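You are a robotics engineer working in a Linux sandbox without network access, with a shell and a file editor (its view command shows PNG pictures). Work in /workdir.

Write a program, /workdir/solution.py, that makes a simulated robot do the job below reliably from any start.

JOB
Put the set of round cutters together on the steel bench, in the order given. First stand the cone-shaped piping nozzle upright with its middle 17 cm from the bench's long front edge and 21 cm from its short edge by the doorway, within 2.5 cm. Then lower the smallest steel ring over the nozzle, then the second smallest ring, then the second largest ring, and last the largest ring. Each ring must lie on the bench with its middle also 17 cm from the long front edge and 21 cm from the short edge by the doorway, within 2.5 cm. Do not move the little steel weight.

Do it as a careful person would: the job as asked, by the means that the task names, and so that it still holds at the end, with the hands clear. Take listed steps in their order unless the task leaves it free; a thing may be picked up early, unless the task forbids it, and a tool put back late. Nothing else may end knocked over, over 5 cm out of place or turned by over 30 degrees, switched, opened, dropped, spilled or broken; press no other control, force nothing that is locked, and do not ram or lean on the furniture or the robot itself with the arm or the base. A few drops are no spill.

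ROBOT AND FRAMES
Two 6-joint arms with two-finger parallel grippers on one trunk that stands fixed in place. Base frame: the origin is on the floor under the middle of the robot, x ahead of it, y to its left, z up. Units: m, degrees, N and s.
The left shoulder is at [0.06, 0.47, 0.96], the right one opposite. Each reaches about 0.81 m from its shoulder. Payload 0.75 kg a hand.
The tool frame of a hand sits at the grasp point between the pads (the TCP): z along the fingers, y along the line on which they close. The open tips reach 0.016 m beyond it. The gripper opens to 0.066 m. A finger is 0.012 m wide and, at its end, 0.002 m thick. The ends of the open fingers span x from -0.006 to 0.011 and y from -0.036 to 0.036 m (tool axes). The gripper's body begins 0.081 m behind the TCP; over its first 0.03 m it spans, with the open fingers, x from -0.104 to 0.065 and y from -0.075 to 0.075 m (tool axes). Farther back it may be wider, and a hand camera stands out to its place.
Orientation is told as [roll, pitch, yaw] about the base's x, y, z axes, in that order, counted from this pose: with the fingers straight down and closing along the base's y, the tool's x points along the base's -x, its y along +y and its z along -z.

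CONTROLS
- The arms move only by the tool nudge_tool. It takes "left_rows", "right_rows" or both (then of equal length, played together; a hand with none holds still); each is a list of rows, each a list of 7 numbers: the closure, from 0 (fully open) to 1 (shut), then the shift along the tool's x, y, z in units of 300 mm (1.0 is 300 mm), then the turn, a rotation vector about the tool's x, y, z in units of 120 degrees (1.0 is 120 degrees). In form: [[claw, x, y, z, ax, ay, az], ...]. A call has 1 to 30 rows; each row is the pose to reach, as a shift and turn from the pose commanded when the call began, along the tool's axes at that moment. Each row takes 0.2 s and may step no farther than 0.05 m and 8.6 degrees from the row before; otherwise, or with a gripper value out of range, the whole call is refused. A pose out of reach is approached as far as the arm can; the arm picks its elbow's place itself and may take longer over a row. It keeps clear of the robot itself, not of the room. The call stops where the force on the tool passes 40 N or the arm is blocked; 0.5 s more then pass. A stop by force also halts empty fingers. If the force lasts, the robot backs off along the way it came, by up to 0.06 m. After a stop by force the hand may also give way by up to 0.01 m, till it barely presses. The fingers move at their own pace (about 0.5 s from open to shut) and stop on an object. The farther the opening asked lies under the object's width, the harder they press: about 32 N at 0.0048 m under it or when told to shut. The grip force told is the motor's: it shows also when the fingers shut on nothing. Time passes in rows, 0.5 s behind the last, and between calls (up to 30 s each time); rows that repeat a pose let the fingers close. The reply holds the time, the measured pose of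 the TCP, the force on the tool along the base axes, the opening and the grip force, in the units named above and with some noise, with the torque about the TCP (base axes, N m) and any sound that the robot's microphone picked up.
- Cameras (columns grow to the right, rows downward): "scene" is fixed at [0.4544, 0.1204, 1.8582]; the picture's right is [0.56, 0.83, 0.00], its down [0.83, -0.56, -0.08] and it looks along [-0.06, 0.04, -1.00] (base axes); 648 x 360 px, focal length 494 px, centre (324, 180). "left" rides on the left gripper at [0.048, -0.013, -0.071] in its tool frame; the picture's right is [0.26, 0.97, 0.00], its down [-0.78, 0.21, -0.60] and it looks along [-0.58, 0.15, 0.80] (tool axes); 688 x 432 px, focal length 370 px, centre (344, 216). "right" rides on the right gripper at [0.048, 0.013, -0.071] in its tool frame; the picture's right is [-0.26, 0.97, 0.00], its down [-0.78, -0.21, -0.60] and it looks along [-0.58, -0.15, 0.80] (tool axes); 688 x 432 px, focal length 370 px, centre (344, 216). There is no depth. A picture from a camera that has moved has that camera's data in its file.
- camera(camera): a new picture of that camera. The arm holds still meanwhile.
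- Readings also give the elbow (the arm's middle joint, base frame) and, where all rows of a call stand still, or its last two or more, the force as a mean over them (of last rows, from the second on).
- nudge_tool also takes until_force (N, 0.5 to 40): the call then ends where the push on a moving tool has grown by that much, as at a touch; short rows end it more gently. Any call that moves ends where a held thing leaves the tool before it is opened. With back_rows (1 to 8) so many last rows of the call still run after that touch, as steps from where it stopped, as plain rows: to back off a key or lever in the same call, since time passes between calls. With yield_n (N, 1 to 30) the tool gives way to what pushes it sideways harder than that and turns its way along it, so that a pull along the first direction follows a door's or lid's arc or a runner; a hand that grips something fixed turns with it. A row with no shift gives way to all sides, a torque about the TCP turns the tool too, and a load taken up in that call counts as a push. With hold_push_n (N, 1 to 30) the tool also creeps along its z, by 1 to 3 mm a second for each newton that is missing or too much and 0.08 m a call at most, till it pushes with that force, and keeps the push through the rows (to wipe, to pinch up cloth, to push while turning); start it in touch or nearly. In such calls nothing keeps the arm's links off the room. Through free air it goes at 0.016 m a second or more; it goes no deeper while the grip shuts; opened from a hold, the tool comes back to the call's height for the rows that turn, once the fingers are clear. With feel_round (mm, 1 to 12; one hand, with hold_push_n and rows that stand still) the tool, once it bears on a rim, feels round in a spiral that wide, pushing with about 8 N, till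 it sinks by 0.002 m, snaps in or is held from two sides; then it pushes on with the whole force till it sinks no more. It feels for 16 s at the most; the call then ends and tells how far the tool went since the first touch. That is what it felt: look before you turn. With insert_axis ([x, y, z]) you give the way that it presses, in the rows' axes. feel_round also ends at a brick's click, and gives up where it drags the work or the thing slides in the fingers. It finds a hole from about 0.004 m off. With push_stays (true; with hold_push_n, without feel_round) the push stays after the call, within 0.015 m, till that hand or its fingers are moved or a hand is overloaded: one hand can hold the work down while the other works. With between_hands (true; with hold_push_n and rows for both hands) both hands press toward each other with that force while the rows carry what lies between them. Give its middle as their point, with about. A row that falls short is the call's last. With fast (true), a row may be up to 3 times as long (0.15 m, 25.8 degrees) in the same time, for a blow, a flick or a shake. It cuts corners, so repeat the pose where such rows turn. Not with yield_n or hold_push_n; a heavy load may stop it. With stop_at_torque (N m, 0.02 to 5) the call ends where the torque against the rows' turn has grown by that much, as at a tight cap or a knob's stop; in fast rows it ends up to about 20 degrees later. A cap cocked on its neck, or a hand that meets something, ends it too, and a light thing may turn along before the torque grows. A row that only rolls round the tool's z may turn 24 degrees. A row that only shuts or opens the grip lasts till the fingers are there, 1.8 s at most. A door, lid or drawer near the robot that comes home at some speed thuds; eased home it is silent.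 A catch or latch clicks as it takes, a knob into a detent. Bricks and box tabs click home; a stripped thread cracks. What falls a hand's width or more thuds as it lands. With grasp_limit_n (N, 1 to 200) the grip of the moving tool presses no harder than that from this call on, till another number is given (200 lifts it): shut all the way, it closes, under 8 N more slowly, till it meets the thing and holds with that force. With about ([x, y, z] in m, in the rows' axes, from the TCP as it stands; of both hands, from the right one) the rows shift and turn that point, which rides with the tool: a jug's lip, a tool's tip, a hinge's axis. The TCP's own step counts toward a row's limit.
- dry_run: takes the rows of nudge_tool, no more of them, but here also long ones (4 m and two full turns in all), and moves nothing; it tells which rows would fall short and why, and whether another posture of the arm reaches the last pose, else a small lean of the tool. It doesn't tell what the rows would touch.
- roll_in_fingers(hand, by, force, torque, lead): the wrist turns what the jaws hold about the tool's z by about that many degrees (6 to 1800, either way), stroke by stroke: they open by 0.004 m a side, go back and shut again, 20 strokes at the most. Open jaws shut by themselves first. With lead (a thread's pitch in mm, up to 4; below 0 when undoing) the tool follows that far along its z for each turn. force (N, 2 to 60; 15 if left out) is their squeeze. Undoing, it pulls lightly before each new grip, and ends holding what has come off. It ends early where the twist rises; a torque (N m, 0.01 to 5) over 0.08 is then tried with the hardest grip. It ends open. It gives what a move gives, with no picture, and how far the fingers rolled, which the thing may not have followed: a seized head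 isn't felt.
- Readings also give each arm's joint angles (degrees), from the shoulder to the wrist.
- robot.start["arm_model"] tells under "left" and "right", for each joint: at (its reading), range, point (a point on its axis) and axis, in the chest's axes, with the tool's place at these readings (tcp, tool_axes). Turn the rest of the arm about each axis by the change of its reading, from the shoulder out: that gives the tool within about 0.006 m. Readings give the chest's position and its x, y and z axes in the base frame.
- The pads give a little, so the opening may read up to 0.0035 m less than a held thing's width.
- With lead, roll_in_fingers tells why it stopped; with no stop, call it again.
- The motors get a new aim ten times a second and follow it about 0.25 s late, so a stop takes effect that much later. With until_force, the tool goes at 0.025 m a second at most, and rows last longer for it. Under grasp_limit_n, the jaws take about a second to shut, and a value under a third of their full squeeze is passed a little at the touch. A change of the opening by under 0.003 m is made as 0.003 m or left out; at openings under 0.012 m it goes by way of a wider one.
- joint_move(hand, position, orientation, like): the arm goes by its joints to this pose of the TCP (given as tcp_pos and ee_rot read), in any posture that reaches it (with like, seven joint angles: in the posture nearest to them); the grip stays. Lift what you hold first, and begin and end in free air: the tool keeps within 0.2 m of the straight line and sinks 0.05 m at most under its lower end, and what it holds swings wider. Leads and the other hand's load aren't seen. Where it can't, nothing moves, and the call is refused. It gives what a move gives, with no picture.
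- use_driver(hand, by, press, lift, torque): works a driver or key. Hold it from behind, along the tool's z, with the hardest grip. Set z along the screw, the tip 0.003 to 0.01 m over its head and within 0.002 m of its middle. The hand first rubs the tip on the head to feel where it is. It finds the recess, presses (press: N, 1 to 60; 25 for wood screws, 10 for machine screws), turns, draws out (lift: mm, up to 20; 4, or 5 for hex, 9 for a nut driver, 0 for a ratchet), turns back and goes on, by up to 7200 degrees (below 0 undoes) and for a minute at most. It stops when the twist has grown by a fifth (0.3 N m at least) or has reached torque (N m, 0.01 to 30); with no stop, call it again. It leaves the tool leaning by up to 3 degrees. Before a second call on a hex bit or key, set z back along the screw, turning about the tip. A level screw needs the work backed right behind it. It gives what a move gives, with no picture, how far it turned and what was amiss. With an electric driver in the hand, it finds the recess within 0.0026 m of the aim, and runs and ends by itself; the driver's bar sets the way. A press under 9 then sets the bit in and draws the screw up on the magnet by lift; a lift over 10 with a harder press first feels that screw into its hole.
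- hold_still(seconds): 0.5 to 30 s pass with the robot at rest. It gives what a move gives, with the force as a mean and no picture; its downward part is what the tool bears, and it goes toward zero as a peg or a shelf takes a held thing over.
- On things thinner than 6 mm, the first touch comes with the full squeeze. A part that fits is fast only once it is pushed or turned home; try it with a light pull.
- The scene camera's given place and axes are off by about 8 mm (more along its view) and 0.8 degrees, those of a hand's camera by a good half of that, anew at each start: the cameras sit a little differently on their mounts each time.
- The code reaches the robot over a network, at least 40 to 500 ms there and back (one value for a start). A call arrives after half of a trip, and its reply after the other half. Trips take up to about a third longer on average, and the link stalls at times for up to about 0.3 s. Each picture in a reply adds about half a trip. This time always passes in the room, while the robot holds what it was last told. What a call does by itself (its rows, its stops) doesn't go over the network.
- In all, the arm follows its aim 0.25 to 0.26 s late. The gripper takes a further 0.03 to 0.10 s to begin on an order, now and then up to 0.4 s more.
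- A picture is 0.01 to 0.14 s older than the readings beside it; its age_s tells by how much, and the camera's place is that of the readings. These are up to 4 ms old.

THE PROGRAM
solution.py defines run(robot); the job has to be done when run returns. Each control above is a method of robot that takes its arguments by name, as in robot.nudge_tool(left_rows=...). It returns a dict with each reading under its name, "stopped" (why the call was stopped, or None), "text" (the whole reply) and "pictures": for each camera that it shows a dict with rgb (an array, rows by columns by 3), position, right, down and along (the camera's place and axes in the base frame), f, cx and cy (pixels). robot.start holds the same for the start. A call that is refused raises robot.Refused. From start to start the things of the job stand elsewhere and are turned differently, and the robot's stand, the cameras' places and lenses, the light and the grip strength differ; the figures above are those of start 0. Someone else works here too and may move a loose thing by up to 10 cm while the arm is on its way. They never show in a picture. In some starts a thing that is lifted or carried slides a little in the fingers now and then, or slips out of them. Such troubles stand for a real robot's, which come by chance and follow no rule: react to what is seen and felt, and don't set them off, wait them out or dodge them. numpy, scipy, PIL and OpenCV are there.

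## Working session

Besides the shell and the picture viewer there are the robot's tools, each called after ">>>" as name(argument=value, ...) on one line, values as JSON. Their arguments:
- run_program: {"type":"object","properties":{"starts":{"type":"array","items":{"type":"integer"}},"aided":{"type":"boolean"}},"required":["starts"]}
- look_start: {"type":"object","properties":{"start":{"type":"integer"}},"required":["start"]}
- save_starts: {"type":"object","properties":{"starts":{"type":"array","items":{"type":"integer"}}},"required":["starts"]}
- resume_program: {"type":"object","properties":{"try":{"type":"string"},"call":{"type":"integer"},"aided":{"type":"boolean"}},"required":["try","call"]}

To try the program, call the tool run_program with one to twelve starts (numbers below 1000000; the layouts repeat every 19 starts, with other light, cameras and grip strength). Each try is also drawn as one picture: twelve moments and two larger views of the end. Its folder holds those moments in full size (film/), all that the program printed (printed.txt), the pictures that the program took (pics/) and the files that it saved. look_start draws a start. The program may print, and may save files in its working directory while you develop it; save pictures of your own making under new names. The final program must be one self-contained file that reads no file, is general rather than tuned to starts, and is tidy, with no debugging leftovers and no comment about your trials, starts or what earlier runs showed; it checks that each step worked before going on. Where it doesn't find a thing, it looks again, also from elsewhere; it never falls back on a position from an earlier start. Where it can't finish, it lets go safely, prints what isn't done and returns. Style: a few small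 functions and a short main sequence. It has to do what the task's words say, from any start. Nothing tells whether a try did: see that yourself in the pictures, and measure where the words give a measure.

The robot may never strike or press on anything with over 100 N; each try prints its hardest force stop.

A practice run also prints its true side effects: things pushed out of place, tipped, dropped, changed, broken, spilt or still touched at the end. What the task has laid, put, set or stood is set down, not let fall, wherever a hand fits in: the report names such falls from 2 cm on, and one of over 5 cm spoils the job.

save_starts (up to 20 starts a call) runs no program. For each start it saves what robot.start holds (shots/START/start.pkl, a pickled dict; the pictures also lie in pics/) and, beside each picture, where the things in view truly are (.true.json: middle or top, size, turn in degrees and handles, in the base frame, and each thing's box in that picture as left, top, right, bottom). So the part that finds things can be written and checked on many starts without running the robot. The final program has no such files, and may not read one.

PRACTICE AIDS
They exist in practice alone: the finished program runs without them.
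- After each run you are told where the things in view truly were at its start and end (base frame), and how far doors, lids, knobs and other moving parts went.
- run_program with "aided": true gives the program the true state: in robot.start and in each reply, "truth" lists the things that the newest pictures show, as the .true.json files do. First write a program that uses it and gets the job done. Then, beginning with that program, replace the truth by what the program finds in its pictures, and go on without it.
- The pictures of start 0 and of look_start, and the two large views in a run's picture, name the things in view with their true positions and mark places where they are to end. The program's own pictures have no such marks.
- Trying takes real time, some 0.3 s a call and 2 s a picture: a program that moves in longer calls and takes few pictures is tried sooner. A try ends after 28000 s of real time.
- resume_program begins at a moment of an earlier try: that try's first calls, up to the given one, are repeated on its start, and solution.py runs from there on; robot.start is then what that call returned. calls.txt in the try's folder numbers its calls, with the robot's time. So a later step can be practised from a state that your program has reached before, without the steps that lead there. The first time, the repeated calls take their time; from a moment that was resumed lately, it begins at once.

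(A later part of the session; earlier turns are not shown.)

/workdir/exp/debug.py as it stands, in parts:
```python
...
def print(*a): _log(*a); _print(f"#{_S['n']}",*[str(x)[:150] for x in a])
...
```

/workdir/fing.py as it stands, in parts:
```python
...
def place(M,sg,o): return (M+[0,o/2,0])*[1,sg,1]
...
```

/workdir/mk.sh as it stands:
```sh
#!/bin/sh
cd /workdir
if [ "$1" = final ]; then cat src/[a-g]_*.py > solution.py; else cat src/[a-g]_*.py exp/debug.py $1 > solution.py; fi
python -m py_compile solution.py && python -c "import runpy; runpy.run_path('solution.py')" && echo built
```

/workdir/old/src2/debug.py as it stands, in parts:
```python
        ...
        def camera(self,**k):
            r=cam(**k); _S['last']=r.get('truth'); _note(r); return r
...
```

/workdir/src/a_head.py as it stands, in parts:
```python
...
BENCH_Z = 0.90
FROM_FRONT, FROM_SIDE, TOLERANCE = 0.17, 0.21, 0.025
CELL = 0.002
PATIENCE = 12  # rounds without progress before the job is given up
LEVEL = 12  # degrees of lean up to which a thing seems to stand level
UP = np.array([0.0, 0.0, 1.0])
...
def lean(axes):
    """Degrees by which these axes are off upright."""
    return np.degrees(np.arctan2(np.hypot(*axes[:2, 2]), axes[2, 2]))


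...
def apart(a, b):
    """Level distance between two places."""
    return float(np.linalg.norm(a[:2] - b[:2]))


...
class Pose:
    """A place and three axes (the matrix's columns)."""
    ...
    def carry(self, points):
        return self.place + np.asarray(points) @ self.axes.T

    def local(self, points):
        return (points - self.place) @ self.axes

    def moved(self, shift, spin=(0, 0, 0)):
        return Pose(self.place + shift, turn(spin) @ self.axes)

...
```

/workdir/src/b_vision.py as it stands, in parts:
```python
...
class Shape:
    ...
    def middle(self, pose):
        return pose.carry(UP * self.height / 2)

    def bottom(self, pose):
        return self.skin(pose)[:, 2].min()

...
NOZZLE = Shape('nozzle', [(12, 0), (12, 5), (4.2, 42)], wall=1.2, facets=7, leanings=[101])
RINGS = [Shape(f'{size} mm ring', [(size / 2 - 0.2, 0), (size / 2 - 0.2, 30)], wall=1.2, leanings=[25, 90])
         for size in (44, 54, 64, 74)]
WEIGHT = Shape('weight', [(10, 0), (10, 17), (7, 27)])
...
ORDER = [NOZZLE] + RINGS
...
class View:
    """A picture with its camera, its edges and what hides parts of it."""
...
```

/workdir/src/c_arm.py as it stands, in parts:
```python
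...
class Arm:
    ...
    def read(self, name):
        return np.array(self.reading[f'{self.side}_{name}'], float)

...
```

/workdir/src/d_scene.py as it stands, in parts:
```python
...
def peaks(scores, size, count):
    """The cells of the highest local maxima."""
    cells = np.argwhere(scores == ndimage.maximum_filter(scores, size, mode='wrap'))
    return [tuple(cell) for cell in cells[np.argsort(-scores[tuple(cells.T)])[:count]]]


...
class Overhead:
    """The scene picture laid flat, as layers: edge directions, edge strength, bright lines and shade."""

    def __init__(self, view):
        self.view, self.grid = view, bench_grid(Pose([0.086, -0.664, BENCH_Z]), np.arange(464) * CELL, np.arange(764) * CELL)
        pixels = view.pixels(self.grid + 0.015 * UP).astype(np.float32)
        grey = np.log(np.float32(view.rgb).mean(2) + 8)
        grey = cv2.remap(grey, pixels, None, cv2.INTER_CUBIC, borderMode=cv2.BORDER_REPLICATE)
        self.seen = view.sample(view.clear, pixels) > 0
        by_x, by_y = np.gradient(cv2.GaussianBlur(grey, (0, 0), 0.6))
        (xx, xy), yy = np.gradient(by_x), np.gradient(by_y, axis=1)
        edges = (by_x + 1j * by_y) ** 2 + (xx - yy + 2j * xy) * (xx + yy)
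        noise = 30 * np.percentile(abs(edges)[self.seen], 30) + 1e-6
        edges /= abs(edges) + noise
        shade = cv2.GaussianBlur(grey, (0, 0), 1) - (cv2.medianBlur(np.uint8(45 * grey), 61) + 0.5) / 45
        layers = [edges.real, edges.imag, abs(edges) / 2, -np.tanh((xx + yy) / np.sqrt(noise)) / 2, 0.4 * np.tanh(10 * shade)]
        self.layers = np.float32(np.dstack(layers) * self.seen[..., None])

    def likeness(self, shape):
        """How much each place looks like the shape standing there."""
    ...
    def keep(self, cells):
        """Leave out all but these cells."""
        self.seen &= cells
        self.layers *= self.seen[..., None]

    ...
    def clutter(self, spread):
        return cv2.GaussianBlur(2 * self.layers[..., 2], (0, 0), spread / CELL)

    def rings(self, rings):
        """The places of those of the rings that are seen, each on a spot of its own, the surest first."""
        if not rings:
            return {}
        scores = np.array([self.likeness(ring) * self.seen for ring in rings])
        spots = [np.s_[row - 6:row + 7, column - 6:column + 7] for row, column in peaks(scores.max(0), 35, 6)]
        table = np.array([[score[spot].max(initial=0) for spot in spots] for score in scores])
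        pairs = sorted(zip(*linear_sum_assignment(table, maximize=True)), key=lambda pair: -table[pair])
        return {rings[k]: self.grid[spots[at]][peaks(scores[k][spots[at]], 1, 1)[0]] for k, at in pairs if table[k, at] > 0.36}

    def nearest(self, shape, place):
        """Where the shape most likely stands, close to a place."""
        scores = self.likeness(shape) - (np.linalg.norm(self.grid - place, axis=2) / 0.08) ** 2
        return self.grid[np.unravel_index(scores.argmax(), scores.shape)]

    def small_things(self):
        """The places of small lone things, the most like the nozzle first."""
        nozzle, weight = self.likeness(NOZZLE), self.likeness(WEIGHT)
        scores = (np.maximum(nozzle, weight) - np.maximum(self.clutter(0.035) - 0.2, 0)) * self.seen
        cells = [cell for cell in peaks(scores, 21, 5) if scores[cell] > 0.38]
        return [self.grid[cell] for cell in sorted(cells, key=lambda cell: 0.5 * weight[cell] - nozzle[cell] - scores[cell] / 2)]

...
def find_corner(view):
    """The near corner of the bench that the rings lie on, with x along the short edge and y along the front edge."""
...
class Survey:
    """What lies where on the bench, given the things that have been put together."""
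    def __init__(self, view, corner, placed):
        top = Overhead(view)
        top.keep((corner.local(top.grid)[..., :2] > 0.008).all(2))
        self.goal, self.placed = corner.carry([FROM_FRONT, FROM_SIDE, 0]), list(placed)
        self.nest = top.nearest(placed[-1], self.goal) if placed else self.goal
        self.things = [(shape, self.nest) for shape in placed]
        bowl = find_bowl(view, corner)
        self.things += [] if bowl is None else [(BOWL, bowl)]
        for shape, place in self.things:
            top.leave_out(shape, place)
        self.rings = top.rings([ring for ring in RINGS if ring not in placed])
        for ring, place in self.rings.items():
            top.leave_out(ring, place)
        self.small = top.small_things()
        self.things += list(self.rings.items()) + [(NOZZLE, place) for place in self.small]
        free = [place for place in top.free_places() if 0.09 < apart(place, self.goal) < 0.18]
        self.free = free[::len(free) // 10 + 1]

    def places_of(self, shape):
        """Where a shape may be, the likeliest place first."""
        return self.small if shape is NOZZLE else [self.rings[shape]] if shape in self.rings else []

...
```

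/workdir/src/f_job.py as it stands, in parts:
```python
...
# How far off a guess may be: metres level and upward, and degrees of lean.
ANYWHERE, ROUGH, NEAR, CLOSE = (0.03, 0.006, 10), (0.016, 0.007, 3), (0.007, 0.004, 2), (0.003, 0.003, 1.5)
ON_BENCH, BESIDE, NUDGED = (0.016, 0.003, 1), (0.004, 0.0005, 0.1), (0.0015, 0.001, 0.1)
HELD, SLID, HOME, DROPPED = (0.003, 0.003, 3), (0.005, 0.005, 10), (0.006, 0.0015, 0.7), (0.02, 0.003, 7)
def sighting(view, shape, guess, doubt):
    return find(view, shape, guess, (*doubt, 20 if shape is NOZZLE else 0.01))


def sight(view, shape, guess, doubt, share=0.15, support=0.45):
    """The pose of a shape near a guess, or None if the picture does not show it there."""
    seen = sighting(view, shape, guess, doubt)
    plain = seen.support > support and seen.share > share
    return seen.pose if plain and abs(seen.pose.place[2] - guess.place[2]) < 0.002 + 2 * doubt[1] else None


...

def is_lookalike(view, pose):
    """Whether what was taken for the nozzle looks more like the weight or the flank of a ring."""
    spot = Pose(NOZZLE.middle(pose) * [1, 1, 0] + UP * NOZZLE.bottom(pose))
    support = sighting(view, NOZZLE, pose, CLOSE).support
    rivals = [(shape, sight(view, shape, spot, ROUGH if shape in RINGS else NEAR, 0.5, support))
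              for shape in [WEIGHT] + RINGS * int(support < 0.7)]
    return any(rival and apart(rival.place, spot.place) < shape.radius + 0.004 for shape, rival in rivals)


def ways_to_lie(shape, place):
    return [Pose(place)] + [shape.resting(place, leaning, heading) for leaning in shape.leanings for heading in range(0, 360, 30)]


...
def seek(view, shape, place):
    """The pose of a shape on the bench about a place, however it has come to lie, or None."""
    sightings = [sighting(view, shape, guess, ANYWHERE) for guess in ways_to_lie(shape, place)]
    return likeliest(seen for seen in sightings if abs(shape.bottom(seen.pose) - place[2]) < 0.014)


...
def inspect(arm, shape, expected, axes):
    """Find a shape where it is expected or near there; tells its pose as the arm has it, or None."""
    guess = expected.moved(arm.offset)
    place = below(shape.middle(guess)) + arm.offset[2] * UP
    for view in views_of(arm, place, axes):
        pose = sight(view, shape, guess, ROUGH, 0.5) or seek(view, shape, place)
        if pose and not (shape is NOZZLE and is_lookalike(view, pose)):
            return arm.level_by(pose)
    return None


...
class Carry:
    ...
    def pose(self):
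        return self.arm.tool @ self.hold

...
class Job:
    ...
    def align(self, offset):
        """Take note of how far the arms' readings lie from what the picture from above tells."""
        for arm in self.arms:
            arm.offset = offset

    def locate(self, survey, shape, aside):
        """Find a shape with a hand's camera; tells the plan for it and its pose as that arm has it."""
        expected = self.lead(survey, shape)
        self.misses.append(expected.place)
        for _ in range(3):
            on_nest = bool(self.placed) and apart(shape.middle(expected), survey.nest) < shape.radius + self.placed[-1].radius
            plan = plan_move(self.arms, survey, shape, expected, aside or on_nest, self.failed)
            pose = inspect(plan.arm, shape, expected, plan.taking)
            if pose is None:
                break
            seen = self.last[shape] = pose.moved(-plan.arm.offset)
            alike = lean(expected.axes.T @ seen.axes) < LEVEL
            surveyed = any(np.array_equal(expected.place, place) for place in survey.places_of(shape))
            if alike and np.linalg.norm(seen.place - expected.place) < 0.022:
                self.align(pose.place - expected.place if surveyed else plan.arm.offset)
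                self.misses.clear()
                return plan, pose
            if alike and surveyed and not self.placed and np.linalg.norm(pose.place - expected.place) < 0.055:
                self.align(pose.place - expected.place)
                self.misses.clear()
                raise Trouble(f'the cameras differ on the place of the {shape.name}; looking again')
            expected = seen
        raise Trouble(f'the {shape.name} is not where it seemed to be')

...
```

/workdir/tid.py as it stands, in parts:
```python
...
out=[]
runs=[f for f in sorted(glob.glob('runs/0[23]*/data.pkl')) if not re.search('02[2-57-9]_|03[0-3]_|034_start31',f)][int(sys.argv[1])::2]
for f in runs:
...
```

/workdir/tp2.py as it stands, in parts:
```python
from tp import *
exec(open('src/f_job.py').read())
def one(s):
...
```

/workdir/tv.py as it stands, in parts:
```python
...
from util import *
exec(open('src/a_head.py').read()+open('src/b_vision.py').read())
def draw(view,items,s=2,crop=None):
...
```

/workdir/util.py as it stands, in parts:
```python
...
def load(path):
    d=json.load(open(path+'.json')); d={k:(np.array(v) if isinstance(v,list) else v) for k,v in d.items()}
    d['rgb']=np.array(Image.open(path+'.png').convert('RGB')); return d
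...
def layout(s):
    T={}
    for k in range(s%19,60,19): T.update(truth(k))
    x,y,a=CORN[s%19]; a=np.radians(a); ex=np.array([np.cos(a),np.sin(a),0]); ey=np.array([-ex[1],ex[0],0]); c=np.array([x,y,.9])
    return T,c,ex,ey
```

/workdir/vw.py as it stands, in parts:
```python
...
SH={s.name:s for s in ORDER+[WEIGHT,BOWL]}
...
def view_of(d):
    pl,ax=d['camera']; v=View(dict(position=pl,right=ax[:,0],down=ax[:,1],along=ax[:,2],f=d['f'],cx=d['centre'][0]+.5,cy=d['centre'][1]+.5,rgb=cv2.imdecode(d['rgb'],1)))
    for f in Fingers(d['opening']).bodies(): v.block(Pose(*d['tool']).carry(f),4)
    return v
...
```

View /workdir/pics/a.png

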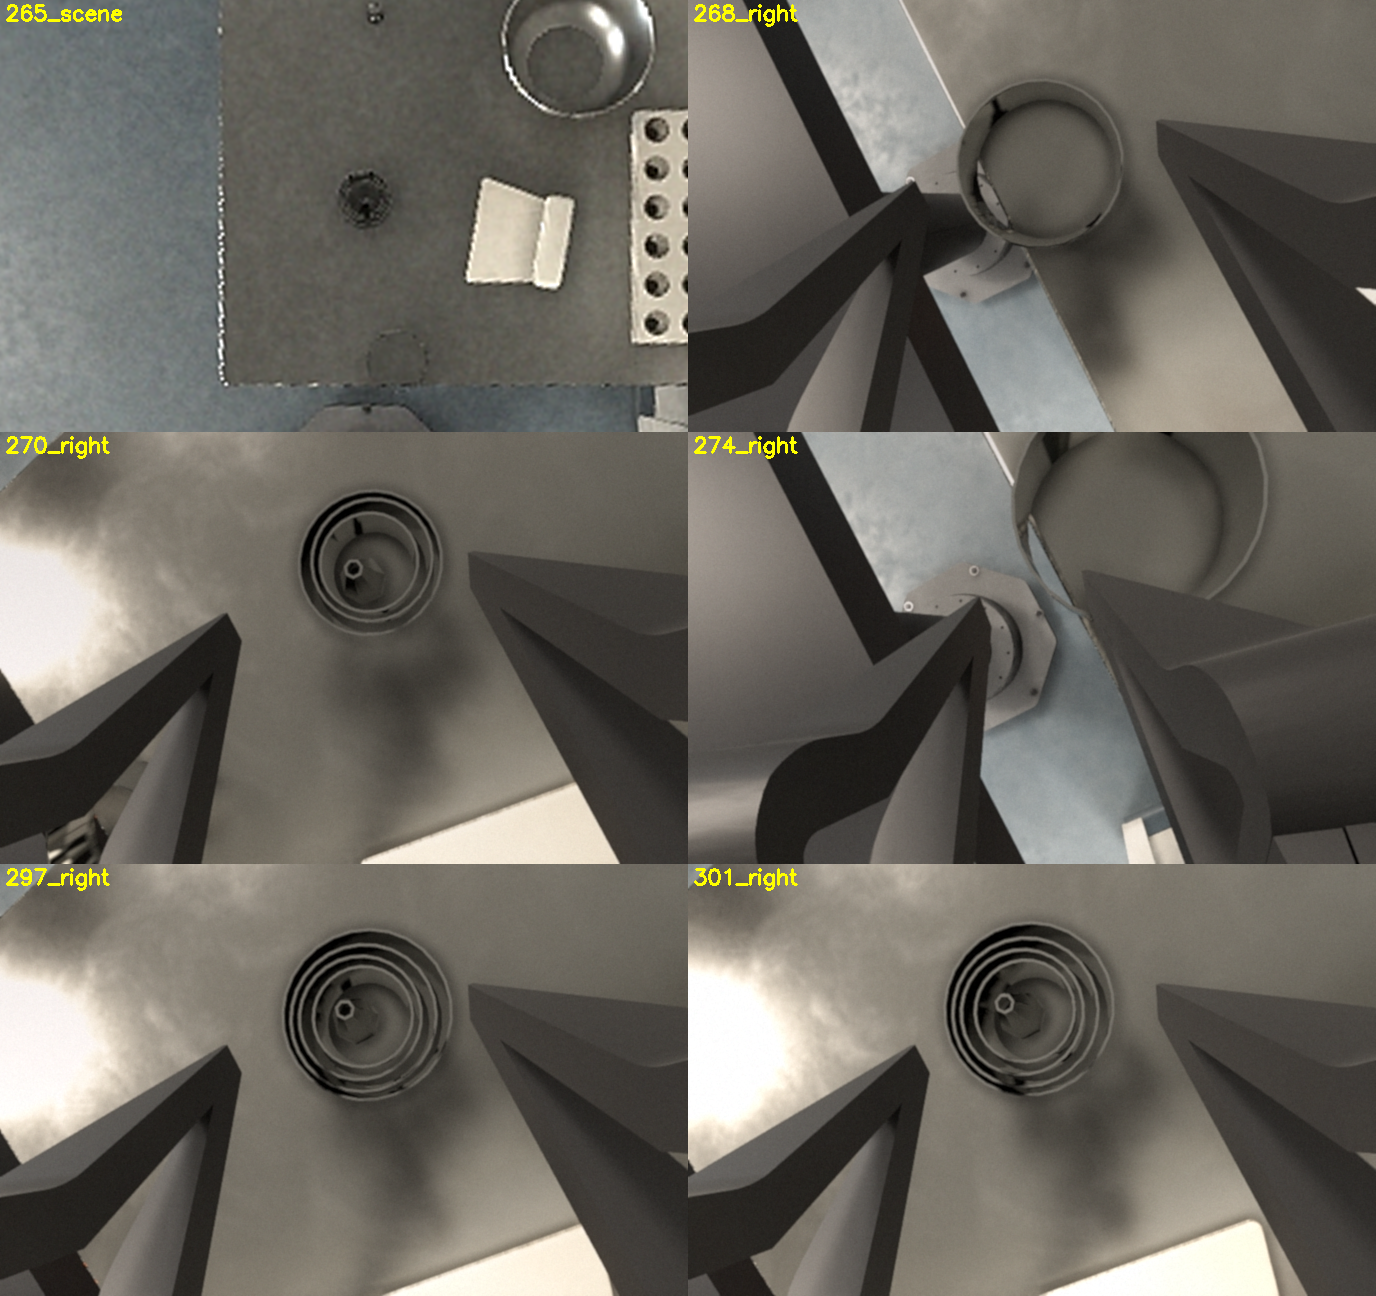

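```bash
cd /workdir; export OMP_NUM_THREADS=1 OPENBLAS_NUM_THREADS=1; cp solution.py old/final_036.py; cp -r src old/src8; python - <<'E'
import pickle,glob,numpy as np
dz=[];tk=[];fn=[]
for f in sorted(glob.glob('runs/0[23]*/data.pkl')):
    if '034_start31' in f: continue
    for d in pickle.load(open(f,'rb')):
        F=d['fits']
        if F and F[0]['by']=='read_nest' and F[0]['support']>.55: dz.append(((F[0]['pose'][0]-F[0]['guess'][0])[2]*1000,isinstance(F[0]['shape'],str)))
        if F and F[0]['by']=='take' and F[0]['support']>.5: tk.append((F[0]['pose'][0]-F[0]['guess'][0])[2]*1000)
        for x in F:
            if x['by']=='follow_nest' and x['doubt'][0]>.005: fn.append((x['pose'][0]-x['guess'][0])[2]*1000)
dz=np.array(dz); q=[0,1,5,50,95,99,100]
print('read_nest nozzle',np.percentile(dz[dz[:,1]==1,0],q).round(1),(dz[:,1]==1).sum()); print('read_nest ring',np.percentile(dz[dz[:,1]==0,0],q).round(1),(dz[:,1]==0).sum())
print('take',np.percentile(tk,q).round(1),len(tk)); print('follow',np.percentile(fn,q).round(1),len(fn))
E
```

```text
read_nest nozzle [-6.7 -5.9 -4.4 -2.5  1.   1.9  2.1] 37
read_nest ring [-7.8 -5.5 -4.7 -0.2  2.4  3.6  4.3] 117
take [-4.1 -2.6 -1.3 -0.3  1.4  5.6  7.1] 189
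follow [-5.4 -4.  -3.3 -0.3  2.1  4.2  4.7] 143
```

```bash
cd /workdir; export OMP_NUM_THREADS=1 OPENBLAS_NUM_THREADS=1; python - <<'E'
p='src/f_job.py'; s=open(p).read()
def rep(a,b):
    global s
    assert s.count(a)==1,(s.count(a),a); s=s.replace(a,b)
rep("(0.016, 0.007, 3), (0.007, 0.004, 2)","(0.016, 0.011, 3), (0.007, 0.004, 2)")
rep("(0.03, 0.006, 10)","(0.03, 0.008, 10)")
rep("ON_BENCH, BESIDE, NUDGED = (0.016, 0.003, 1)","ON_BENCH, BESIDE, NUDGED = (0.016, 0.005, 1)")
old=s[s.index("def is_lookalike("):s.index("def ways_to_lie(")]
rep(old,'''def is_false_nozzle(view, pose):
    """Whether what was taken for the nozzle looks more like the weight or the flank of a ring."""
    spot = Pose(NOZZLE.middle(pose) * [1, 1, 0] + UP * NOZZLE.bottom(pose))
    support = sighting(view, NOZZLE, pose, CLOSE).support
    rivals = [(shape, sight(view, shape, spot, ROUGH if shape in RINGS else NEAR, 0.5, support))
              for shape in [WEIGHT] + RINGS * int(support < 0.7)]
    return any(rival and apart(rival.place, spot.place) < shape.radius + 0.004 for shape, rival in rivals)


def is_false_ring(view, ring, pose):
    """Whether what was taken for a ring looks more like a larger one that lies farther off."""
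    ray = pose.carry(UP * ring.height) - view.camera.place
    own, *larger = (sighting(view, other, pose.moved(ray * (other.radius / ring.radius - 1)), HELD).support
                    for other in RINGS[RINGS.index(ring):][:2])
    return any(support > own + 0.035 for support in larger)


''')
rep("if abs(shape.bottom(seen.pose) - place[2]) < 0.014)","if abs(shape.bottom(seen.pose) - place[2]) < 0.02)")
rep("if pose and not (shape is NOZZLE and is_lookalike(view, pose)):","if pose and not (is_false_nozzle(view, pose) if shape is NOZZLE else is_false_ring(view, shape, pose)):")
rep('''                break
            seen = self.last[shape]''','''                break
            if not on_nest:
                self.align(np.r_[plan.arm.offset[:2], shape.bottom(pose) - BENCH_Z])
            seen = self.last[shape]''')
open(p,'w').write(s)

p='src/d_scene.py'; s=open(p).read()
rep('''    def nearest(self, shape, place):''','''    def traces(self, ring):
        """The places that look faintly like a ring, the most like it first."""
        scores = self.likeness(ring) * self.seen
        return [self.grid[cell] for cell in peaks(scores, 35, 2) if scores[cell] > 0.27]

    def nearest(self, shape, place):''')
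rep('''        top = Overhead(view)
        top.keep((corner.local(top.grid)[..., :2] > 0.008).all(2))
        self.goal, self.placed = corner.carry([FROM_FRONT, FROM_SIDE, 0]), list(placed)
''','''        self.goal, self.placed = corner.carry([FROM_FRONT, FROM_SIDE, 0]), list(placed)
        top, loose = Overhead(view), [ring for ring in RINGS if ring not in placed]
        top.keep((corner.local(top.grid)[..., :2] > 0.008).all(2) & (np.linalg.norm(top.grid - self.goal, axis=2) < 0.42))
''')
rep("top.rings([ring for ring in RINGS if ring not in placed])","top.rings(loose)")
rep("self.small = top.small_things()","self.small, self.faint = top.small_things(), top.traces(loose[0]) if loose else []")
rep("return self.small if shape is NOZZLE else [self.rings[shape]] if shape in self.rings else []",
    "return self.small if shape is NOZZLE else [place for ring, place in self.rings.items() if ring is shape] + self.faint")
open(p,'w').write(s)
E
cat > tsv.py <<'E'
from util import *
import glob,sys,re
np.set_printoptions(precision=1,suppress=True,linewidth=200)
exec(''.join(open(f).read() for f in sorted(glob.glob('src/[a-f]_*.py'))))
C={**pickle.load(open('/tmp/corners0.pkl','rb')),**pickle.load(open('/tmp/corners1.pkl','rb'))}
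for s,c in sorted(C.items())[int(sys.argv[1])::2]:
    T,c0,ex,ey=layout(s); sv=Survey(View(load(c['f'][:-4])),Pose(*c['corner']),[])
    d={r.name[:2]:int(np.linalg.norm((p-T['r'+r.name[:2]]['centre'])[:2]*1000-c['m'])) for r,p in sv.rings.items()}
    print(s,d,'nozzle',[int(np.linalg.norm((p-T['star piping nozzle']['centre'])[:2]*1000-c['m'])) for p in sv.small],'faint',[(p[:2]*1000).astype(int).tolist() for p in sv.faint],'free',len(sv.free),flush=True)
E
(python tsv.py 0 > /tmp/a0.txt & python tsv.py 1 > /tmp/a1.txt; wait); cat /tmp/a0.txt /tmp/a1.txt | sort -n
```

```text
0 {'44': 3, '54': 1, '74': 0, '64': 0} nozzle [3, 125] faint [[667, 321], [600, -44]] free 8
2 {'54': 0, '74': 0, '44': 3, '64': 0} nozzle [2, 596, 568, 580, 183] faint [[801, -262], [459, -490]] free 8
3 {'54': 0, '44': 2, '74': 2, '64': 0} nozzle [6, 540, 481, 500, 557] faint [[726, -136], [722, -62]] free 9
4 {'64': 1, '74': 1, '54': 1, '44': 4} nozzle [2, 181, 412] faint [[282, -302], [820, -284]] free 9
5 {'54': 0, '64': 0, '74': 0, '44': 2} nozzle [3, 37] faint [[686, -428], [880, 120]] free 6
6 {'74': 1, '54': 0, '44': 1, '64': 1} nozzle [2, 180] faint [[848, -248], [576, 20]] free 8
7 {'74': 0, '54': 0, '44': 1, '64': 0} nozzle [5, 49, 540, 241, 289] faint [[852, 270], [588, 331]] free 8
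8 {'54': 1, '64': 0, '74': 0, '44': 2} nozzle [1, 175] faint [[812, -32], [681, -99]] free 5
9 {'44': 1, '54': 1, '64': 9, '74': 1} nozzle [1, 112] faint [[368, -568], [457, -568]] free 8
10 {'74': 0, '54': 0, '64': 0, '44': 2} nozzle [5, 144] faint [[914, 242], [812, -164]] free 9
11 {'54': 0, '74': 0, '64': 1, '44': 3} nozzle [0, 475, 174, 527, 421] faint [[793, -126], [793, -190]] free 5
13 {'54': 0, '44': 1, '74': 0, '64': 0} nozzle [1, 200] faint [[463, -532], [752, -482]] free 6
14 {'54': 1, '64': 0, '74': 0, '44': 0} nozzle [1, 601, 582, 157, 396] faint [[318, -308], [884, -212]] free 9
15 {'54': 0, '64': 0, '74': 0, '44': 0} nozzle [1, 78, 112] faint [[510, 497], [382, 376]] free 10
16 {'54': 0, '44': 3, '74': 0, '64': 0} nozzle [2, 384] faint [[850, 337], [936, 292]] free 4
17 {'44': 2, '64': 0, '74': 0, '54': 1} nozzle [2, 176] faint [[648, 350], [496, 268]] free 4
18 {'74': 0, '64': 1, '54': 0, '44': 2} nozzle [3, 521, 510, 106, 332] faint [[578, 321], [793, -176]] free 3
20 {'54': 0, '74': 0, '64': 0, '44': 0} nozzle [1, 144] faint [[840, 321], [514, -2]] free 6
21 {'44': 3, '54': 1, '64': 0, '74': 0} nozzle [3, 567, 189, 601, 437] faint [[824, -268], [818, -226]] free 8
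22 {'64': 0, '54': 0, '44': 0, '74': 1} nozzle [0, 123, 79] faint [[846, 311], [488, 460]] free 8
23 {'44': 6, '74': 1, '64': 1, '54': 2} nozzle [4, 173, 523, 399] faint [[474, -478], [331, -434]] free 8
24 {'64': 0, '44': 1, '74': 0, '54': 0} nozzle [2, 41] faint [[844, -284], [912, -278]] free 5
25 {'54': 0, '44': 2, '74': 1, '64': 0} nozzle [2, 173] faint [[856, -226], [325, -386]] free 10
26 {'54': 2, '44': 2, '64': 2, '74': 2} nozzle [4, 37] faint [[550, -86], [588, 301]] free 7
27 {'54': 0, '44': 2, '64': 0, '74': 1} nozzle [2, 173] faint [[604, 376], [642, -188]] free 3
28 {'54': 0, '64': 1, '74': 0, '44': 2} nozzle [2, 119] faint [[230, -304], [486, -256]] free 4
31 {'54': 1, '44': 1, '64': 0, '74': 1} nozzle [1, 455, 441, 425, 424] faint [[706, -186], [556, -160]] free 7
32 {'74': 2, '54': 1, '44': 1, '64': 0} nozzle [1, 194, 421] faint [[750, -376], [498, -412]] free 7
33 {'64': 1, '44': 1, '74': 1, '54': 3} nozzle [4, 561, 154, 386] faint [[472, -426], [426, -426]] free 10
34 {'54': 1, '74': 0, '64': 0, '44': 4} nozzle [6, 112, 437, 210, 507] faint [[412, 440], [331, 286]] free 9
35 {'54': 2, '64': 0, '44': 3, '74': 2} nozzle [4, 146] faint [[726, -172], [616, 28]] free 4
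36 {'54': 0, '64': 1, '74': 1, '44': 1} nozzle [1, 170] faint [[504, 268], [750, -93]] free 5
42 {'54': 0, '74': 1, '64': 0, '44': 4} nozzle [4, 517, 536, 527, 406] faint [[402, -466], [801, -268]] free 8
43 {'74': 1, '44': 1, '54': 1, '64': 1} nozzle [3, 36] faint [[590, -324], [681, 128]] free 5
44 {'44': 0, '74': 1, '54': 0, '64': 1} nozzle [2, 478, 463, 175, 386] faint [[468, -442], [331, -310]] free 9
47 {'54': 0, '74': 0, '44': 0, '64': 1} nozzle [2, 92, 114] faint [[590, -236], [716, -302]] free 6
49 {'44': 0, '54': 1, '64': 1, '74': 0} nozzle [1, 173] faint [[679, 295], [752, -176]] free 3
52 {'74': 1, '54': 1, '44': 1, '64': 1} nozzle [1, 593, 155] faint [[886, -236], [840, -222]] free 10
60 {'44': 0, '64': 1, '54': 0, '74': 2} nozzle [4, 119, 538] faint [[640, 337], [618, 14]] free 8
61 {'44': 1, '64': 1, '74': 1, '54': 1} nozzle [1, 178, 489] faint [[600, -442], [325, -302]] free 7
62 {'54': 1, '74': 1, '64': 1, '44': 2} nozzle [3, 37] faint [[797, -302], [884, 99]] free 5
63 {'44': 0, '64': 1, '74': 1, '54': 1} nozzle [1, 453, 426, 475, 177] faint [[894, -224], [346, -264]] free 10
65 {'74': 2, '64': 0, '54': 0, '44': 2} nozzle [1, 175] faint [[816, 378], [463, 286]] free 4
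66 {'54': 1, '64': 1, '44': 1, '74': 2} nozzle [3, 114] faint [[380, -560], [470, -558]] free 6
68 {'44': 2, '54': 0, '64': 0, '74': 3} nozzle [0, 173] faint [[690, 305], [622, -60]] free 4
69 {'44': 0, '74': 0, '64': 0, '54': 0} nozzle [0, 435, 444, 172, 372] faint [[886, 280], [740, -156]] free 7
70 {'54': 0, '64': 0, '74': 1, '44': 2} nozzle [1, 198] faint [[222, -332], [468, -156]] free 7
71 {'44': 1, '54': 0, '64': 0} nozzle [1, 594, 574, 153, 386] faint [[688, 103], [472, -428]] free 9
```

```bash
cd /workdir; export OMP_NUM_THREADS=1 OPENBLAS_NUM_THREADS=1; python - <<'E'
p='src/d_scene.py'; s=open(p).read()
def rep(a,b):
    global s
    assert s.count(a)==1,(s.count(a),a); s=s.replace(a,b)
rep(''' & (np.linalg.norm(top.grid - self.goal, axis=2) < 0.42))''',''')''')
rep("top, loose = Overhead(view), [ring","top, loose = Overhead(view, self.goal), [ring")
rep('''edge strength, bright lines and shade."""

    def __init__(self, view):''','''edge strength, bright lines and shade."""

    def __init__(self, view, goal=None):''')
rep('''        self.layers = np.float32(np.dstack(layers) * self.seen[..., None])
''','''        self.layers = np.float32(np.dstack(layers) * self.seen[..., None])
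        self.remoteness = 0 if goal is None else 0.4 * np.maximum(np.linalg.norm(self.grid - goal, axis=2) - 0.25, 0)
''')
rep("scores = np.array([self.likeness(ring) * self.seen for ring in rings])","scores = np.array([self.likeness(ring) * self.seen - self.remoteness for ring in rings])")
rep('''        scores = self.likeness(ring) * self.seen
        return [self.grid[cell] for cell in peaks(scores, 35, 2) if scores[cell] > 0.27]''','''        scores = self.likeness(ring) * self.seen - self.remoteness
        return [self.grid[cell] for cell in peaks(scores, 35, 2) if scores[cell] > 0.28]''')
open(p,'w').write(s)
p='src/a_head.py'; s=open(p).read(); rep("PATIENCE = 12","PATIENCE = 14"); open(p,'w').write(s)
E
(python tsv.py 0 > /tmp/a0.txt & python tsv.py 1 > /tmp/a1.txt; wait); cat /tmp/a0.txt /tmp/a1.txt | sort -n | cut -c1-130; sed -i 's/(3,0),(31,1)/(3,0)/' t71.py; python - <<'E'
from util import *
import glob
exec(''.join(open(f).read() for f in sorted(glob.glob('src/[a-f]_*.py'))))
v=View(load('runs/036_start71/pics/003_scene')); c=find_corner(v)
for n,k in ((115,3),(265,4),(266,4)):
    s=Survey(View(load(f'runs/036_start71/pics/{n:03d}_scene')),c,ORDER[:k]); print(n,[p[:2].round(3).tolist() for p in s.places_of(ORDER[k])])
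E
```

```text
0 {'44': 3, '54': 1, '74': 0, '64': 0} nozzle [3, 125] faint [[667, 321], [600, -44]] free 8
2 {'54': 0, '74': 0, '44': 3, '64': 0} nozzle [2, 183] faint [[250, -290], [570, 81]] free 8
3 {'54': 0, '44': 2, '74': 2, '64': 0} nozzle [6, 542, 585, 481] faint [[574, -32], [722, -62]] free 9
4 {'64': 1, '74': 1, '54': 1, '44': 4} nozzle [2, 181] faint [[282, -302], [582, 28]] free 9
5 {'54': 0, '64': 0, '74': 0, '44': 2} nozzle [3, 37] faint [[644, -386], [683, -426]] free 6
6 {'74': 1, '54': 0, '44': 1, '64': 1} nozzle [2, 180] faint [[576, 20], [671, -488]] free 8
7 {'74': 0, '54': 0, '44': 1, '64': 0} nozzle [5, 49] faint [[588, 331], [457, -120]] free 8
8 {'54': 1, '64': 0, '74': 0, '44': 2} nozzle [1, 175] faint [[534, 2], [740, 38]] free 5
9 {'44': 1, '54': 1, '64': 9, '74': 1} nozzle [1, 112] faint [[508, -522], [368, -568]] free 8
10 {'74': 0, '54': 0, '64': 0, '44': 2} nozzle [5, 144] faint [[488, -4], [590, 323]] free 9
11 {'54': 0, '74': 0, '64': 1, '44': 3} nozzle [0, 475, 750, 174, 421] faint [[793, -126], [671, -18]] free 5
13 {'54': 0, '44': 1, '74': 0, '64': 0} nozzle [1, 200] faint [[463, -532], [648, -362]] free 6
14 {'54': 1, '64': 0, '74': 0, '44': 0} nozzle [1, 157] faint [[698, 115], [432, -64]] free 9
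15 {'54': 0, '64': 0, '74': 0, '44': 0} nozzle [1, 78, 112] faint [[510, 497], [382, 376]] free 10
16 {'54': 0, '44': 3, '74': 0, '64': 0} nozzle [2] faint [[538, 333], [850, 337]] free 4
17 {'44': 2, '64': 0, '74': 0, '54': 1} nozzle [2, 176] faint [[648, 350], [496, 268]] free 4
18 {'74': 0, '64': 1, '54': 0, '44': 2} nozzle [3, 106, 332] faint [[578, 321], [671, 4]] free 3
20 {'54': 0, '74': 0, '64': 0, '44': 0} nozzle [1, 144] faint [[514, -2], [840, 321]] free 6
21 {'44': 3, '54': 1, '64': 0, '74': 0} nozzle [3, 189] faint [[286, -226], [652, -222]] free 8
22 {'64': 0, '54': 0, '44': 0, '74': 1} nozzle [0, 123, 79] faint [[488, 460], [620, 358]] free 8
23 {'44': 6, '74': 1, '64': 1, '54': 2} nozzle [4, 173, 401, 576] faint [[584, 30], [704, -95]] free 8
24 {'64': 0, '44': 1, '74': 0, '54': 0} nozzle [2, 41] faint [[844, -284], [686, 109]] free 5
25 {'54': 0, '44': 2, '74': 1, '64': 0} nozzle [541, 501, 2, 656, 173] faint [[590, -258], [584, 32]] free 10
26 {'54': 2, '44': 2, '64': 2, '74': 2} nozzle [4, 37] faint [[550, -86], [588, 301]] free 7
27 {'54': 0, '44': 2, '64': 0, '74': 1} nozzle [2, 173] faint [[604, 376], [534, 12]] free 3
28 {'54': 0, '64': 1, '74': 0, '44': 2} nozzle [2, 432, 119] faint [[230, -304], [486, -256]] free 4
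31 {'54': 1, '44': 1, '64': 0, '74': 1} nozzle [1] faint [[648, -8], [556, -160]] free 7
32 {'74': 2, '54': 1, '44': 1, '64': 0} nozzle [1, 194] faint [[498, -412], [736, -366]] free 7
33 {'64': 1, '44': 1, '74': 1, '54': 3} nozzle [4, 154] faint [[690, 109], [946, -282]] free 10
34 {'54': 1, '74': 0, '64': 0, '44': 4} nozzle [6, 112, 424, 428, 509] faint [[412, 440], [331, 286]] free 9
35 {'54': 2, '64': 0, '44': 3, '74': 2} nozzle [4, 146] faint [[616, 28], [686, 388]] free 4
36 {'54': 0, '64': 1, '74': 1, '44': 1} nozzle [1, 170] faint [[504, 268], [634, 20]] free 5
42 {'54': 0, '74': 1, '64': 0, '44': 4} nozzle [4, 174] faint [[552, 36], [274, -290]] free 8
43 {'74': 1, '44': 1, '54': 1, '64': 1} nozzle [3, 36] faint [[590, -324], [681, 128]] free 5
44 {'44': 0, '74': 1, '54': 0, '64': 1} nozzle [2, 175] faint [[596, 26], [331, -310]] free 9
47 {'54': 0, '74': 0, '44': 0, '64': 1} nozzle [2, 92, 114] faint [[590, -236], [476, -224]] free 6
49 {'44': 0, '54': 1, '64': 1, '74': 0} nozzle [1, 173] faint [[679, 295], [512, 250]] free 3
52 {'74': 1, '54': 1, '44': 1, '64': 1} nozzle [1, 747, 155] faint [[696, 101], [408, -214]] free 10
60 {'44': 0, '64': 1, '54': 0, '74': 2} nozzle [4, 119, 538] faint [[640, 337], [618, 14]] free 8
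61 {'44': 1, '64': 1, '74': 1, '54': 1} nozzle [1, 178] faint [[350, -302], [302, -272]] free 7
62 {'54': 1, '74': 1, '64': 1, '44': 2} nozzle [3, 37] faint [[584, -352], [797, -302]] free 5
63 {'44': 0, '64': 1, '74': 1, '54': 1} nozzle [1, 453, 426, 177] faint [[766, -52], [346, -264]] free 10
65 {'74': 2, '64': 0, '54': 0, '44': 2} nozzle [1, 175] faint [[463, 286], [592, 49]] free 4
66 {'54': 1, '64': 1, '44': 1, '74': 2} nozzle [3, 114] faint [[550, -158], [380, -560]] free 6
68 {'44': 2, '54': 0, '64': 0, '74': 3} nozzle [0, 173] faint [[690, 305], [622, -60]] free 4
69 {'44': 0, '74': 0, '64': 0, '54': 0} nozzle [0, 172] faint [[667, 317], [594, -46]] free 7
70 {'54': 0, '64': 0, '74': 1, '44': 2} nozzle [1, 198] faint [[222, -332], [468, -156]] free 7
71 {'44': 1, '54': 0, '64': 0} nozzle [1, 153] faint [[688, 103], [441, -252]] free 9
115 [[0.426, -0.114], [0.326, -0.6], [0.4, -0.216]]
265 [[0.334, -0.068], [0.33, -0.6], [0.476, -0.314]]
266 [[0.336, -0.068], [0.33, -0.6], [0.476, -0.314]]
```

```bash
cd /workdir; export OMP_NUM_THREADS=1 OPENBLAS_NUM_THREADS=1; python - <<'E'
p='src/d_scene.py'; s=open(p).read()
a="np.maximum(self.clutter(0.035) - 0.2, 0)) * self.seen"; assert s.count(a)==1
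open(p,'w').write(s.replace(a,a+" - self.remoteness"))
E
cat > tid2.py <<'E'
from vw import *
import re
runs=[f for f in sorted(glob.glob('runs/0[23]*/data.pkl')) if not re.search('02[2-57-9]_|03[0-3]_|034_start31',f)][int(sys.argv[1])::2]
def look(v,sh,g,wide):
    p=sight(v,sh,g,ROUGH,.5) or (wide and seek(v,sh,g.place))
    return p if p and not (is_false_nozzle(v,p) if sh is NOZZLE else is_false_ring(v,sh,p)) else None
n=0
for f in runs:
    for i,d in enumerate(pickle.load(open(f,'rb'))):
        for fit in d['fits']:
            if fit['by']=='inspect' and isinstance(fit['shape'],str) and fit['support']>.55 and lean(fit['pose'][1])<12:
                v=view_of(d); sh=SH[fit['shape']]; pose=Pose(*fit['pose']); g=Pose(*fit['guess']); row=[]
                if apart(g.place,pose.place)>.03: continue
                n+=1
                for dz in (None,-.019,.019):
                    gg=g if dz is None else Pose(np.r_[g.place[:2],pose.place[2]+dz]); p=look(v,sh,gg,False)
                    row.append('none' if p is None else '%.1f'%(np.linalg.norm(p.place-pose.place)*1000))
                if sh in RINGS[1:] and n%2:
                    p=look(v,RINGS[RINGS.index(sh)-1],Pose(np.r_[g.place[:2],pose.place[2]+.012]),True)
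                    row.append('rej' if p is None else 'FALSE %.0f lean %.0f'%(np.linalg.norm(p.place-pose.place)*1000,lean(p.axes)))
                print(f[5:-9],i,sh.name[:2],*row,flush=True)
E
(timeout 560 python tid2.py 0 > /tmp/a0.txt & timeout 560 python tid2.py 1 > /tmp/a1.txt; wait); cat /tmp/a0.txt /tmp/a1.txt > /tmp/id2.txt; wc -l /tmp/id2.txt; grep -c rej /tmp/id2.txt; awk '$4>2||$5>3||$6>3||/none/||/FALSE/' /tmp/id2.txt
```

```text
172 /tmp/id2.txt
47
021_start11 9 no none none none
021_start11 10 no none none none
034_start22 37 74 0.1 0.1 0.7 FALSE 22 lean 4
034_start27 0 no 0.1 2.5 4.7
035_start35 0 no 0.1 0.5 6.3
021_start17 0 no 3.0 6.4 2.5
021_start8 0 no 0.1 34.1 0.3
026_start20 11 54 0.0 0.4 0.3 FALSE 35 lean 4
026_start24 7 no 8.4 5.2 0.9
026_start24 10 no 0.1 19.7 0.2
034_start29 7 44 0.1 9.0 0.1
035_start36 0 no 0.1 32.8 0.0
```

```bash
cd /workdir; export OMP_NUM_THREADS=1 OPENBLAS_NUM_THREADS=1; cat > tmv.py <<'E'
from util import *
import glob,sys
exec(''.join(open(f).read() for f in sorted(glob.glob('src/[a-f]_*.py'))))
for s in sys.argv[2:]:
    fs=sorted(glob.glob(f'runs/{sys.argv[1]}_start{s}/pics/*_scene.png'))[1:]
    c=find_corner(View(load(fs[0][:-4]))); print('start',s)
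    for f in fs:
        sv=Survey(View(load(f[:-4])),c,[]); mm=lambda p:((p-sv.goal)[:2]*1000).round().astype(int).tolist()
        print('  ',f[-13:-10],{r.name[:2]:mm(sv.rings[r]) for r in RINGS if r in sv.rings},[mm(p) for p in sv.small[:2]])
E
(python tmv.py 036 60 61 63 > /tmp/a0.txt & python tmv.py 036 69 70 62 > /tmp/a1.txt; wait); cat /tmp/a0.txt /tmp/a1.txt
```

```text
start 60
   003 {'44': [38, -50], '54': [-74, -48], '64': [-6, -126], '74': [-104, -154]} [[60, 182], [176, 156]]
   008 {'44': [38, -50], '54': [-74, -48], '64': [-6, -126], '74': [-104, -154]} [[60, 182], [176, 156]]
   023 {'44': [38, -50], '54': [-74, -48], '64': [-6, -126], '74': [-104, -154]} [[34, 232], [178, 156]]
   050 {'44': [38, -50], '54': [-74, -48], '64': [-6, -126], '74': [-104, -154]} [[0, -4], [176, 156]]
   094 {'44': [-2, 0], '54': [-74, -48], '64': [-6, -126], '74': [-104, -154]} [[178, 156]]
   137 {'44': [186, 154], '54': [-2, -2], '64': [-6, -126], '74': [-104, -154]} []
   184 {'44': [186, 154], '64': [-2, -2], '74': [-104, -154]} []
   232 {'44': [186, 154], '74': [-2, 0]} []
start 61
   003 {'44': [171, -83], '54': [-93, 13], '64': [-91, -107], '74': [-157, -49]} [[117, 95], [237, -39]]
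   031 {'44': [171, -83], '54': [-93, 13], '64': [-91, -107], '74': [-157, -49]} [[-1, -1], [237, -39]]
   051 {'44': [183, -5], '54': [-93, 13], '64': [-91, -107], '74': [-157, -49]} [[-1, -1], [237, -39]]
   095 {'44': [-1, 1], '54': [-93, 13], '64': [-91, -107], '74': [-157, -49]} [[237, -39]]
   140 {'54': [-1, 1], '64': [-91, -107], '74': [-157, -49]} [[237, -39]]
   178 {'64': [-1, 3], '74': [-157, -49]} [[237, -39]]
   267 {'74': [-3, -1]} [[237, -39]]
start 63
   003 {'44': [13, -76], '54': [-77, -4], '64': [-89, -96], '74': [-155, -38]} [[83, 50], [243, -30]]
   009 {'44': [13, -76], '54': [-77, -4], '64': [-89, -96], '74': [-155, -38]} [[85, 50], [243, -30]]
   043 {'44': [13, -76], '54': [-77, -4], '64': [-89, -96], '74': [-155, -38]} [[1, -8], [243, -30]]
   044 {'44': [13, -76], '54': [-77, -4], '64': [-89, -96], '74': [-155, -38]} [[1, -8], [243, -30]]
   075 {'44': [13, -76], '54': [-77, -4], '64': [-89, -96], '74': [-155, -38]} [[-5, -2], [243, -30]]
   116 {'44': [-5, 0], '54': [-77, -4], '64': [-89, -96], '74': [-155, -38]} [[243, -30]]
   142 {'44': [-5, 0], '54': [-141, 52], '64': [-89, -96], '74': [-155, -38]} [[243, -30]]
   192 {'54': [-5, 0], '64': [-89, -96], '74': [-155, -38]} [[243, -30]]
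   253 {'64': [-3, -2], '74': [-155, -38]} [[243, -30]]
   320 {'74': [1, -6]} [[243, -30]]
start 69
   003 {'44': [123, 5], '54': [-75, -27], '64': [5, -137], '74': [-83, -141]} [[41, 57], [189, 145]]
   034 {'44': [123, 5], '54': [-75, -27], '64': [5, -137], '74': [-83, -141]} [[3, -1], [189, 145]]
   054 {'44': [187, -57], '54': [-75, -27], '64': [5, -137], '74': [-83, -141]} [[3, -1], [189, 145]]
   099 {'44': [5, -1], '54': [-75, -27], '64': [5, -137], '74': [-83, -141]} [[189, 145]]
   140 {'44': [5, -1], '64': [5, -137], '74': [-83, -141]} [[189, 145]]
   179 {'44': [3, -1], '74': [-83, -141]} [[189, 145]]
   216 {'44': [3, -1]} [[189, 145]]
start 70
   003 {'44': [78, 2], '54': [-68, 80], '64': [-88, -22], '74': [-154, 38]} [[62, 116], [246, 46]]
   030 {'44': [78, 2], '54': [-68, 80], '64': [-88, -22], '74': [-154, 38]} [[-2, 4], [246, 46]]
   076 {'44': [-2, 4], '54': [-68, 80], '64': [-88, -22], '74': [-154, 38]} [[246, 46]]
   092 {'44': [-2, 4], '54': [18, 118], '64': [-88, -22], '74': [-154, 38]} [[246, 46]]
   136 {'54': [2, 2], '64': [-88, -22], '74': [-154, 38]} [[246, 46]]
   172 {'54': [-180, -64], '64': [0, 4], '74': [-152, 40]} [[246, 46]]
   192 {'64': [0, 4], '74': [-70, -8]} [[246, 46]]
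   227 {'74': [2, 2]} [[246, 46]]
start 62
   003 {'44': [51, 55], '54': [-101, 13], '64': [-59, -67], '74': [-147, -71]} [[99, 185], [129, 211]]
   030 {'44': [51, 55], '54': [-103, 13], '64': [-59, -67], '74': [-147, -71]} [[-43, 111], [127, 211]]
   058 {'44': [51, 55], '54': [-101, 13], '64': [-59, -67], '74': [-147, -71]} [[5, 3], [127, 211]]
   084 {'44': [-49, -153], '54': [-101, 13], '64': [-59, -67], '74': [-147, -71]} [[5, 3], [127, 211]]
   123 {'44': [5, 3], '54': [-103, 13], '64': [-59, -67], '74': [-147, -71]} [[127, 211]]
   147 {'44': [5, 3], '54': [-41, -159], '64': [-39, -45], '74': [-145, -71]} [[127, 211]]
   170 {'44': [5, 3], '54': [-41, -159], '64': [-135, 25], '74': [-145, -71]} [[127, 211]]
   207 {'54': [9, 3], '64': [-135, 25], '74': [-145, -71]} [[127, 211]]
   240 {'64': [9, -1], '74': [-145, -71]} [[127, 211]]
   279 {'74': [9, -1]} [[127, 211]]
```

```bash
cd /workdir; ./mk.sh final; wc -l solution.py; grep -c "truth\|pickle\|open(" solution.py
```

```text
built
1287 solution.py
0
```

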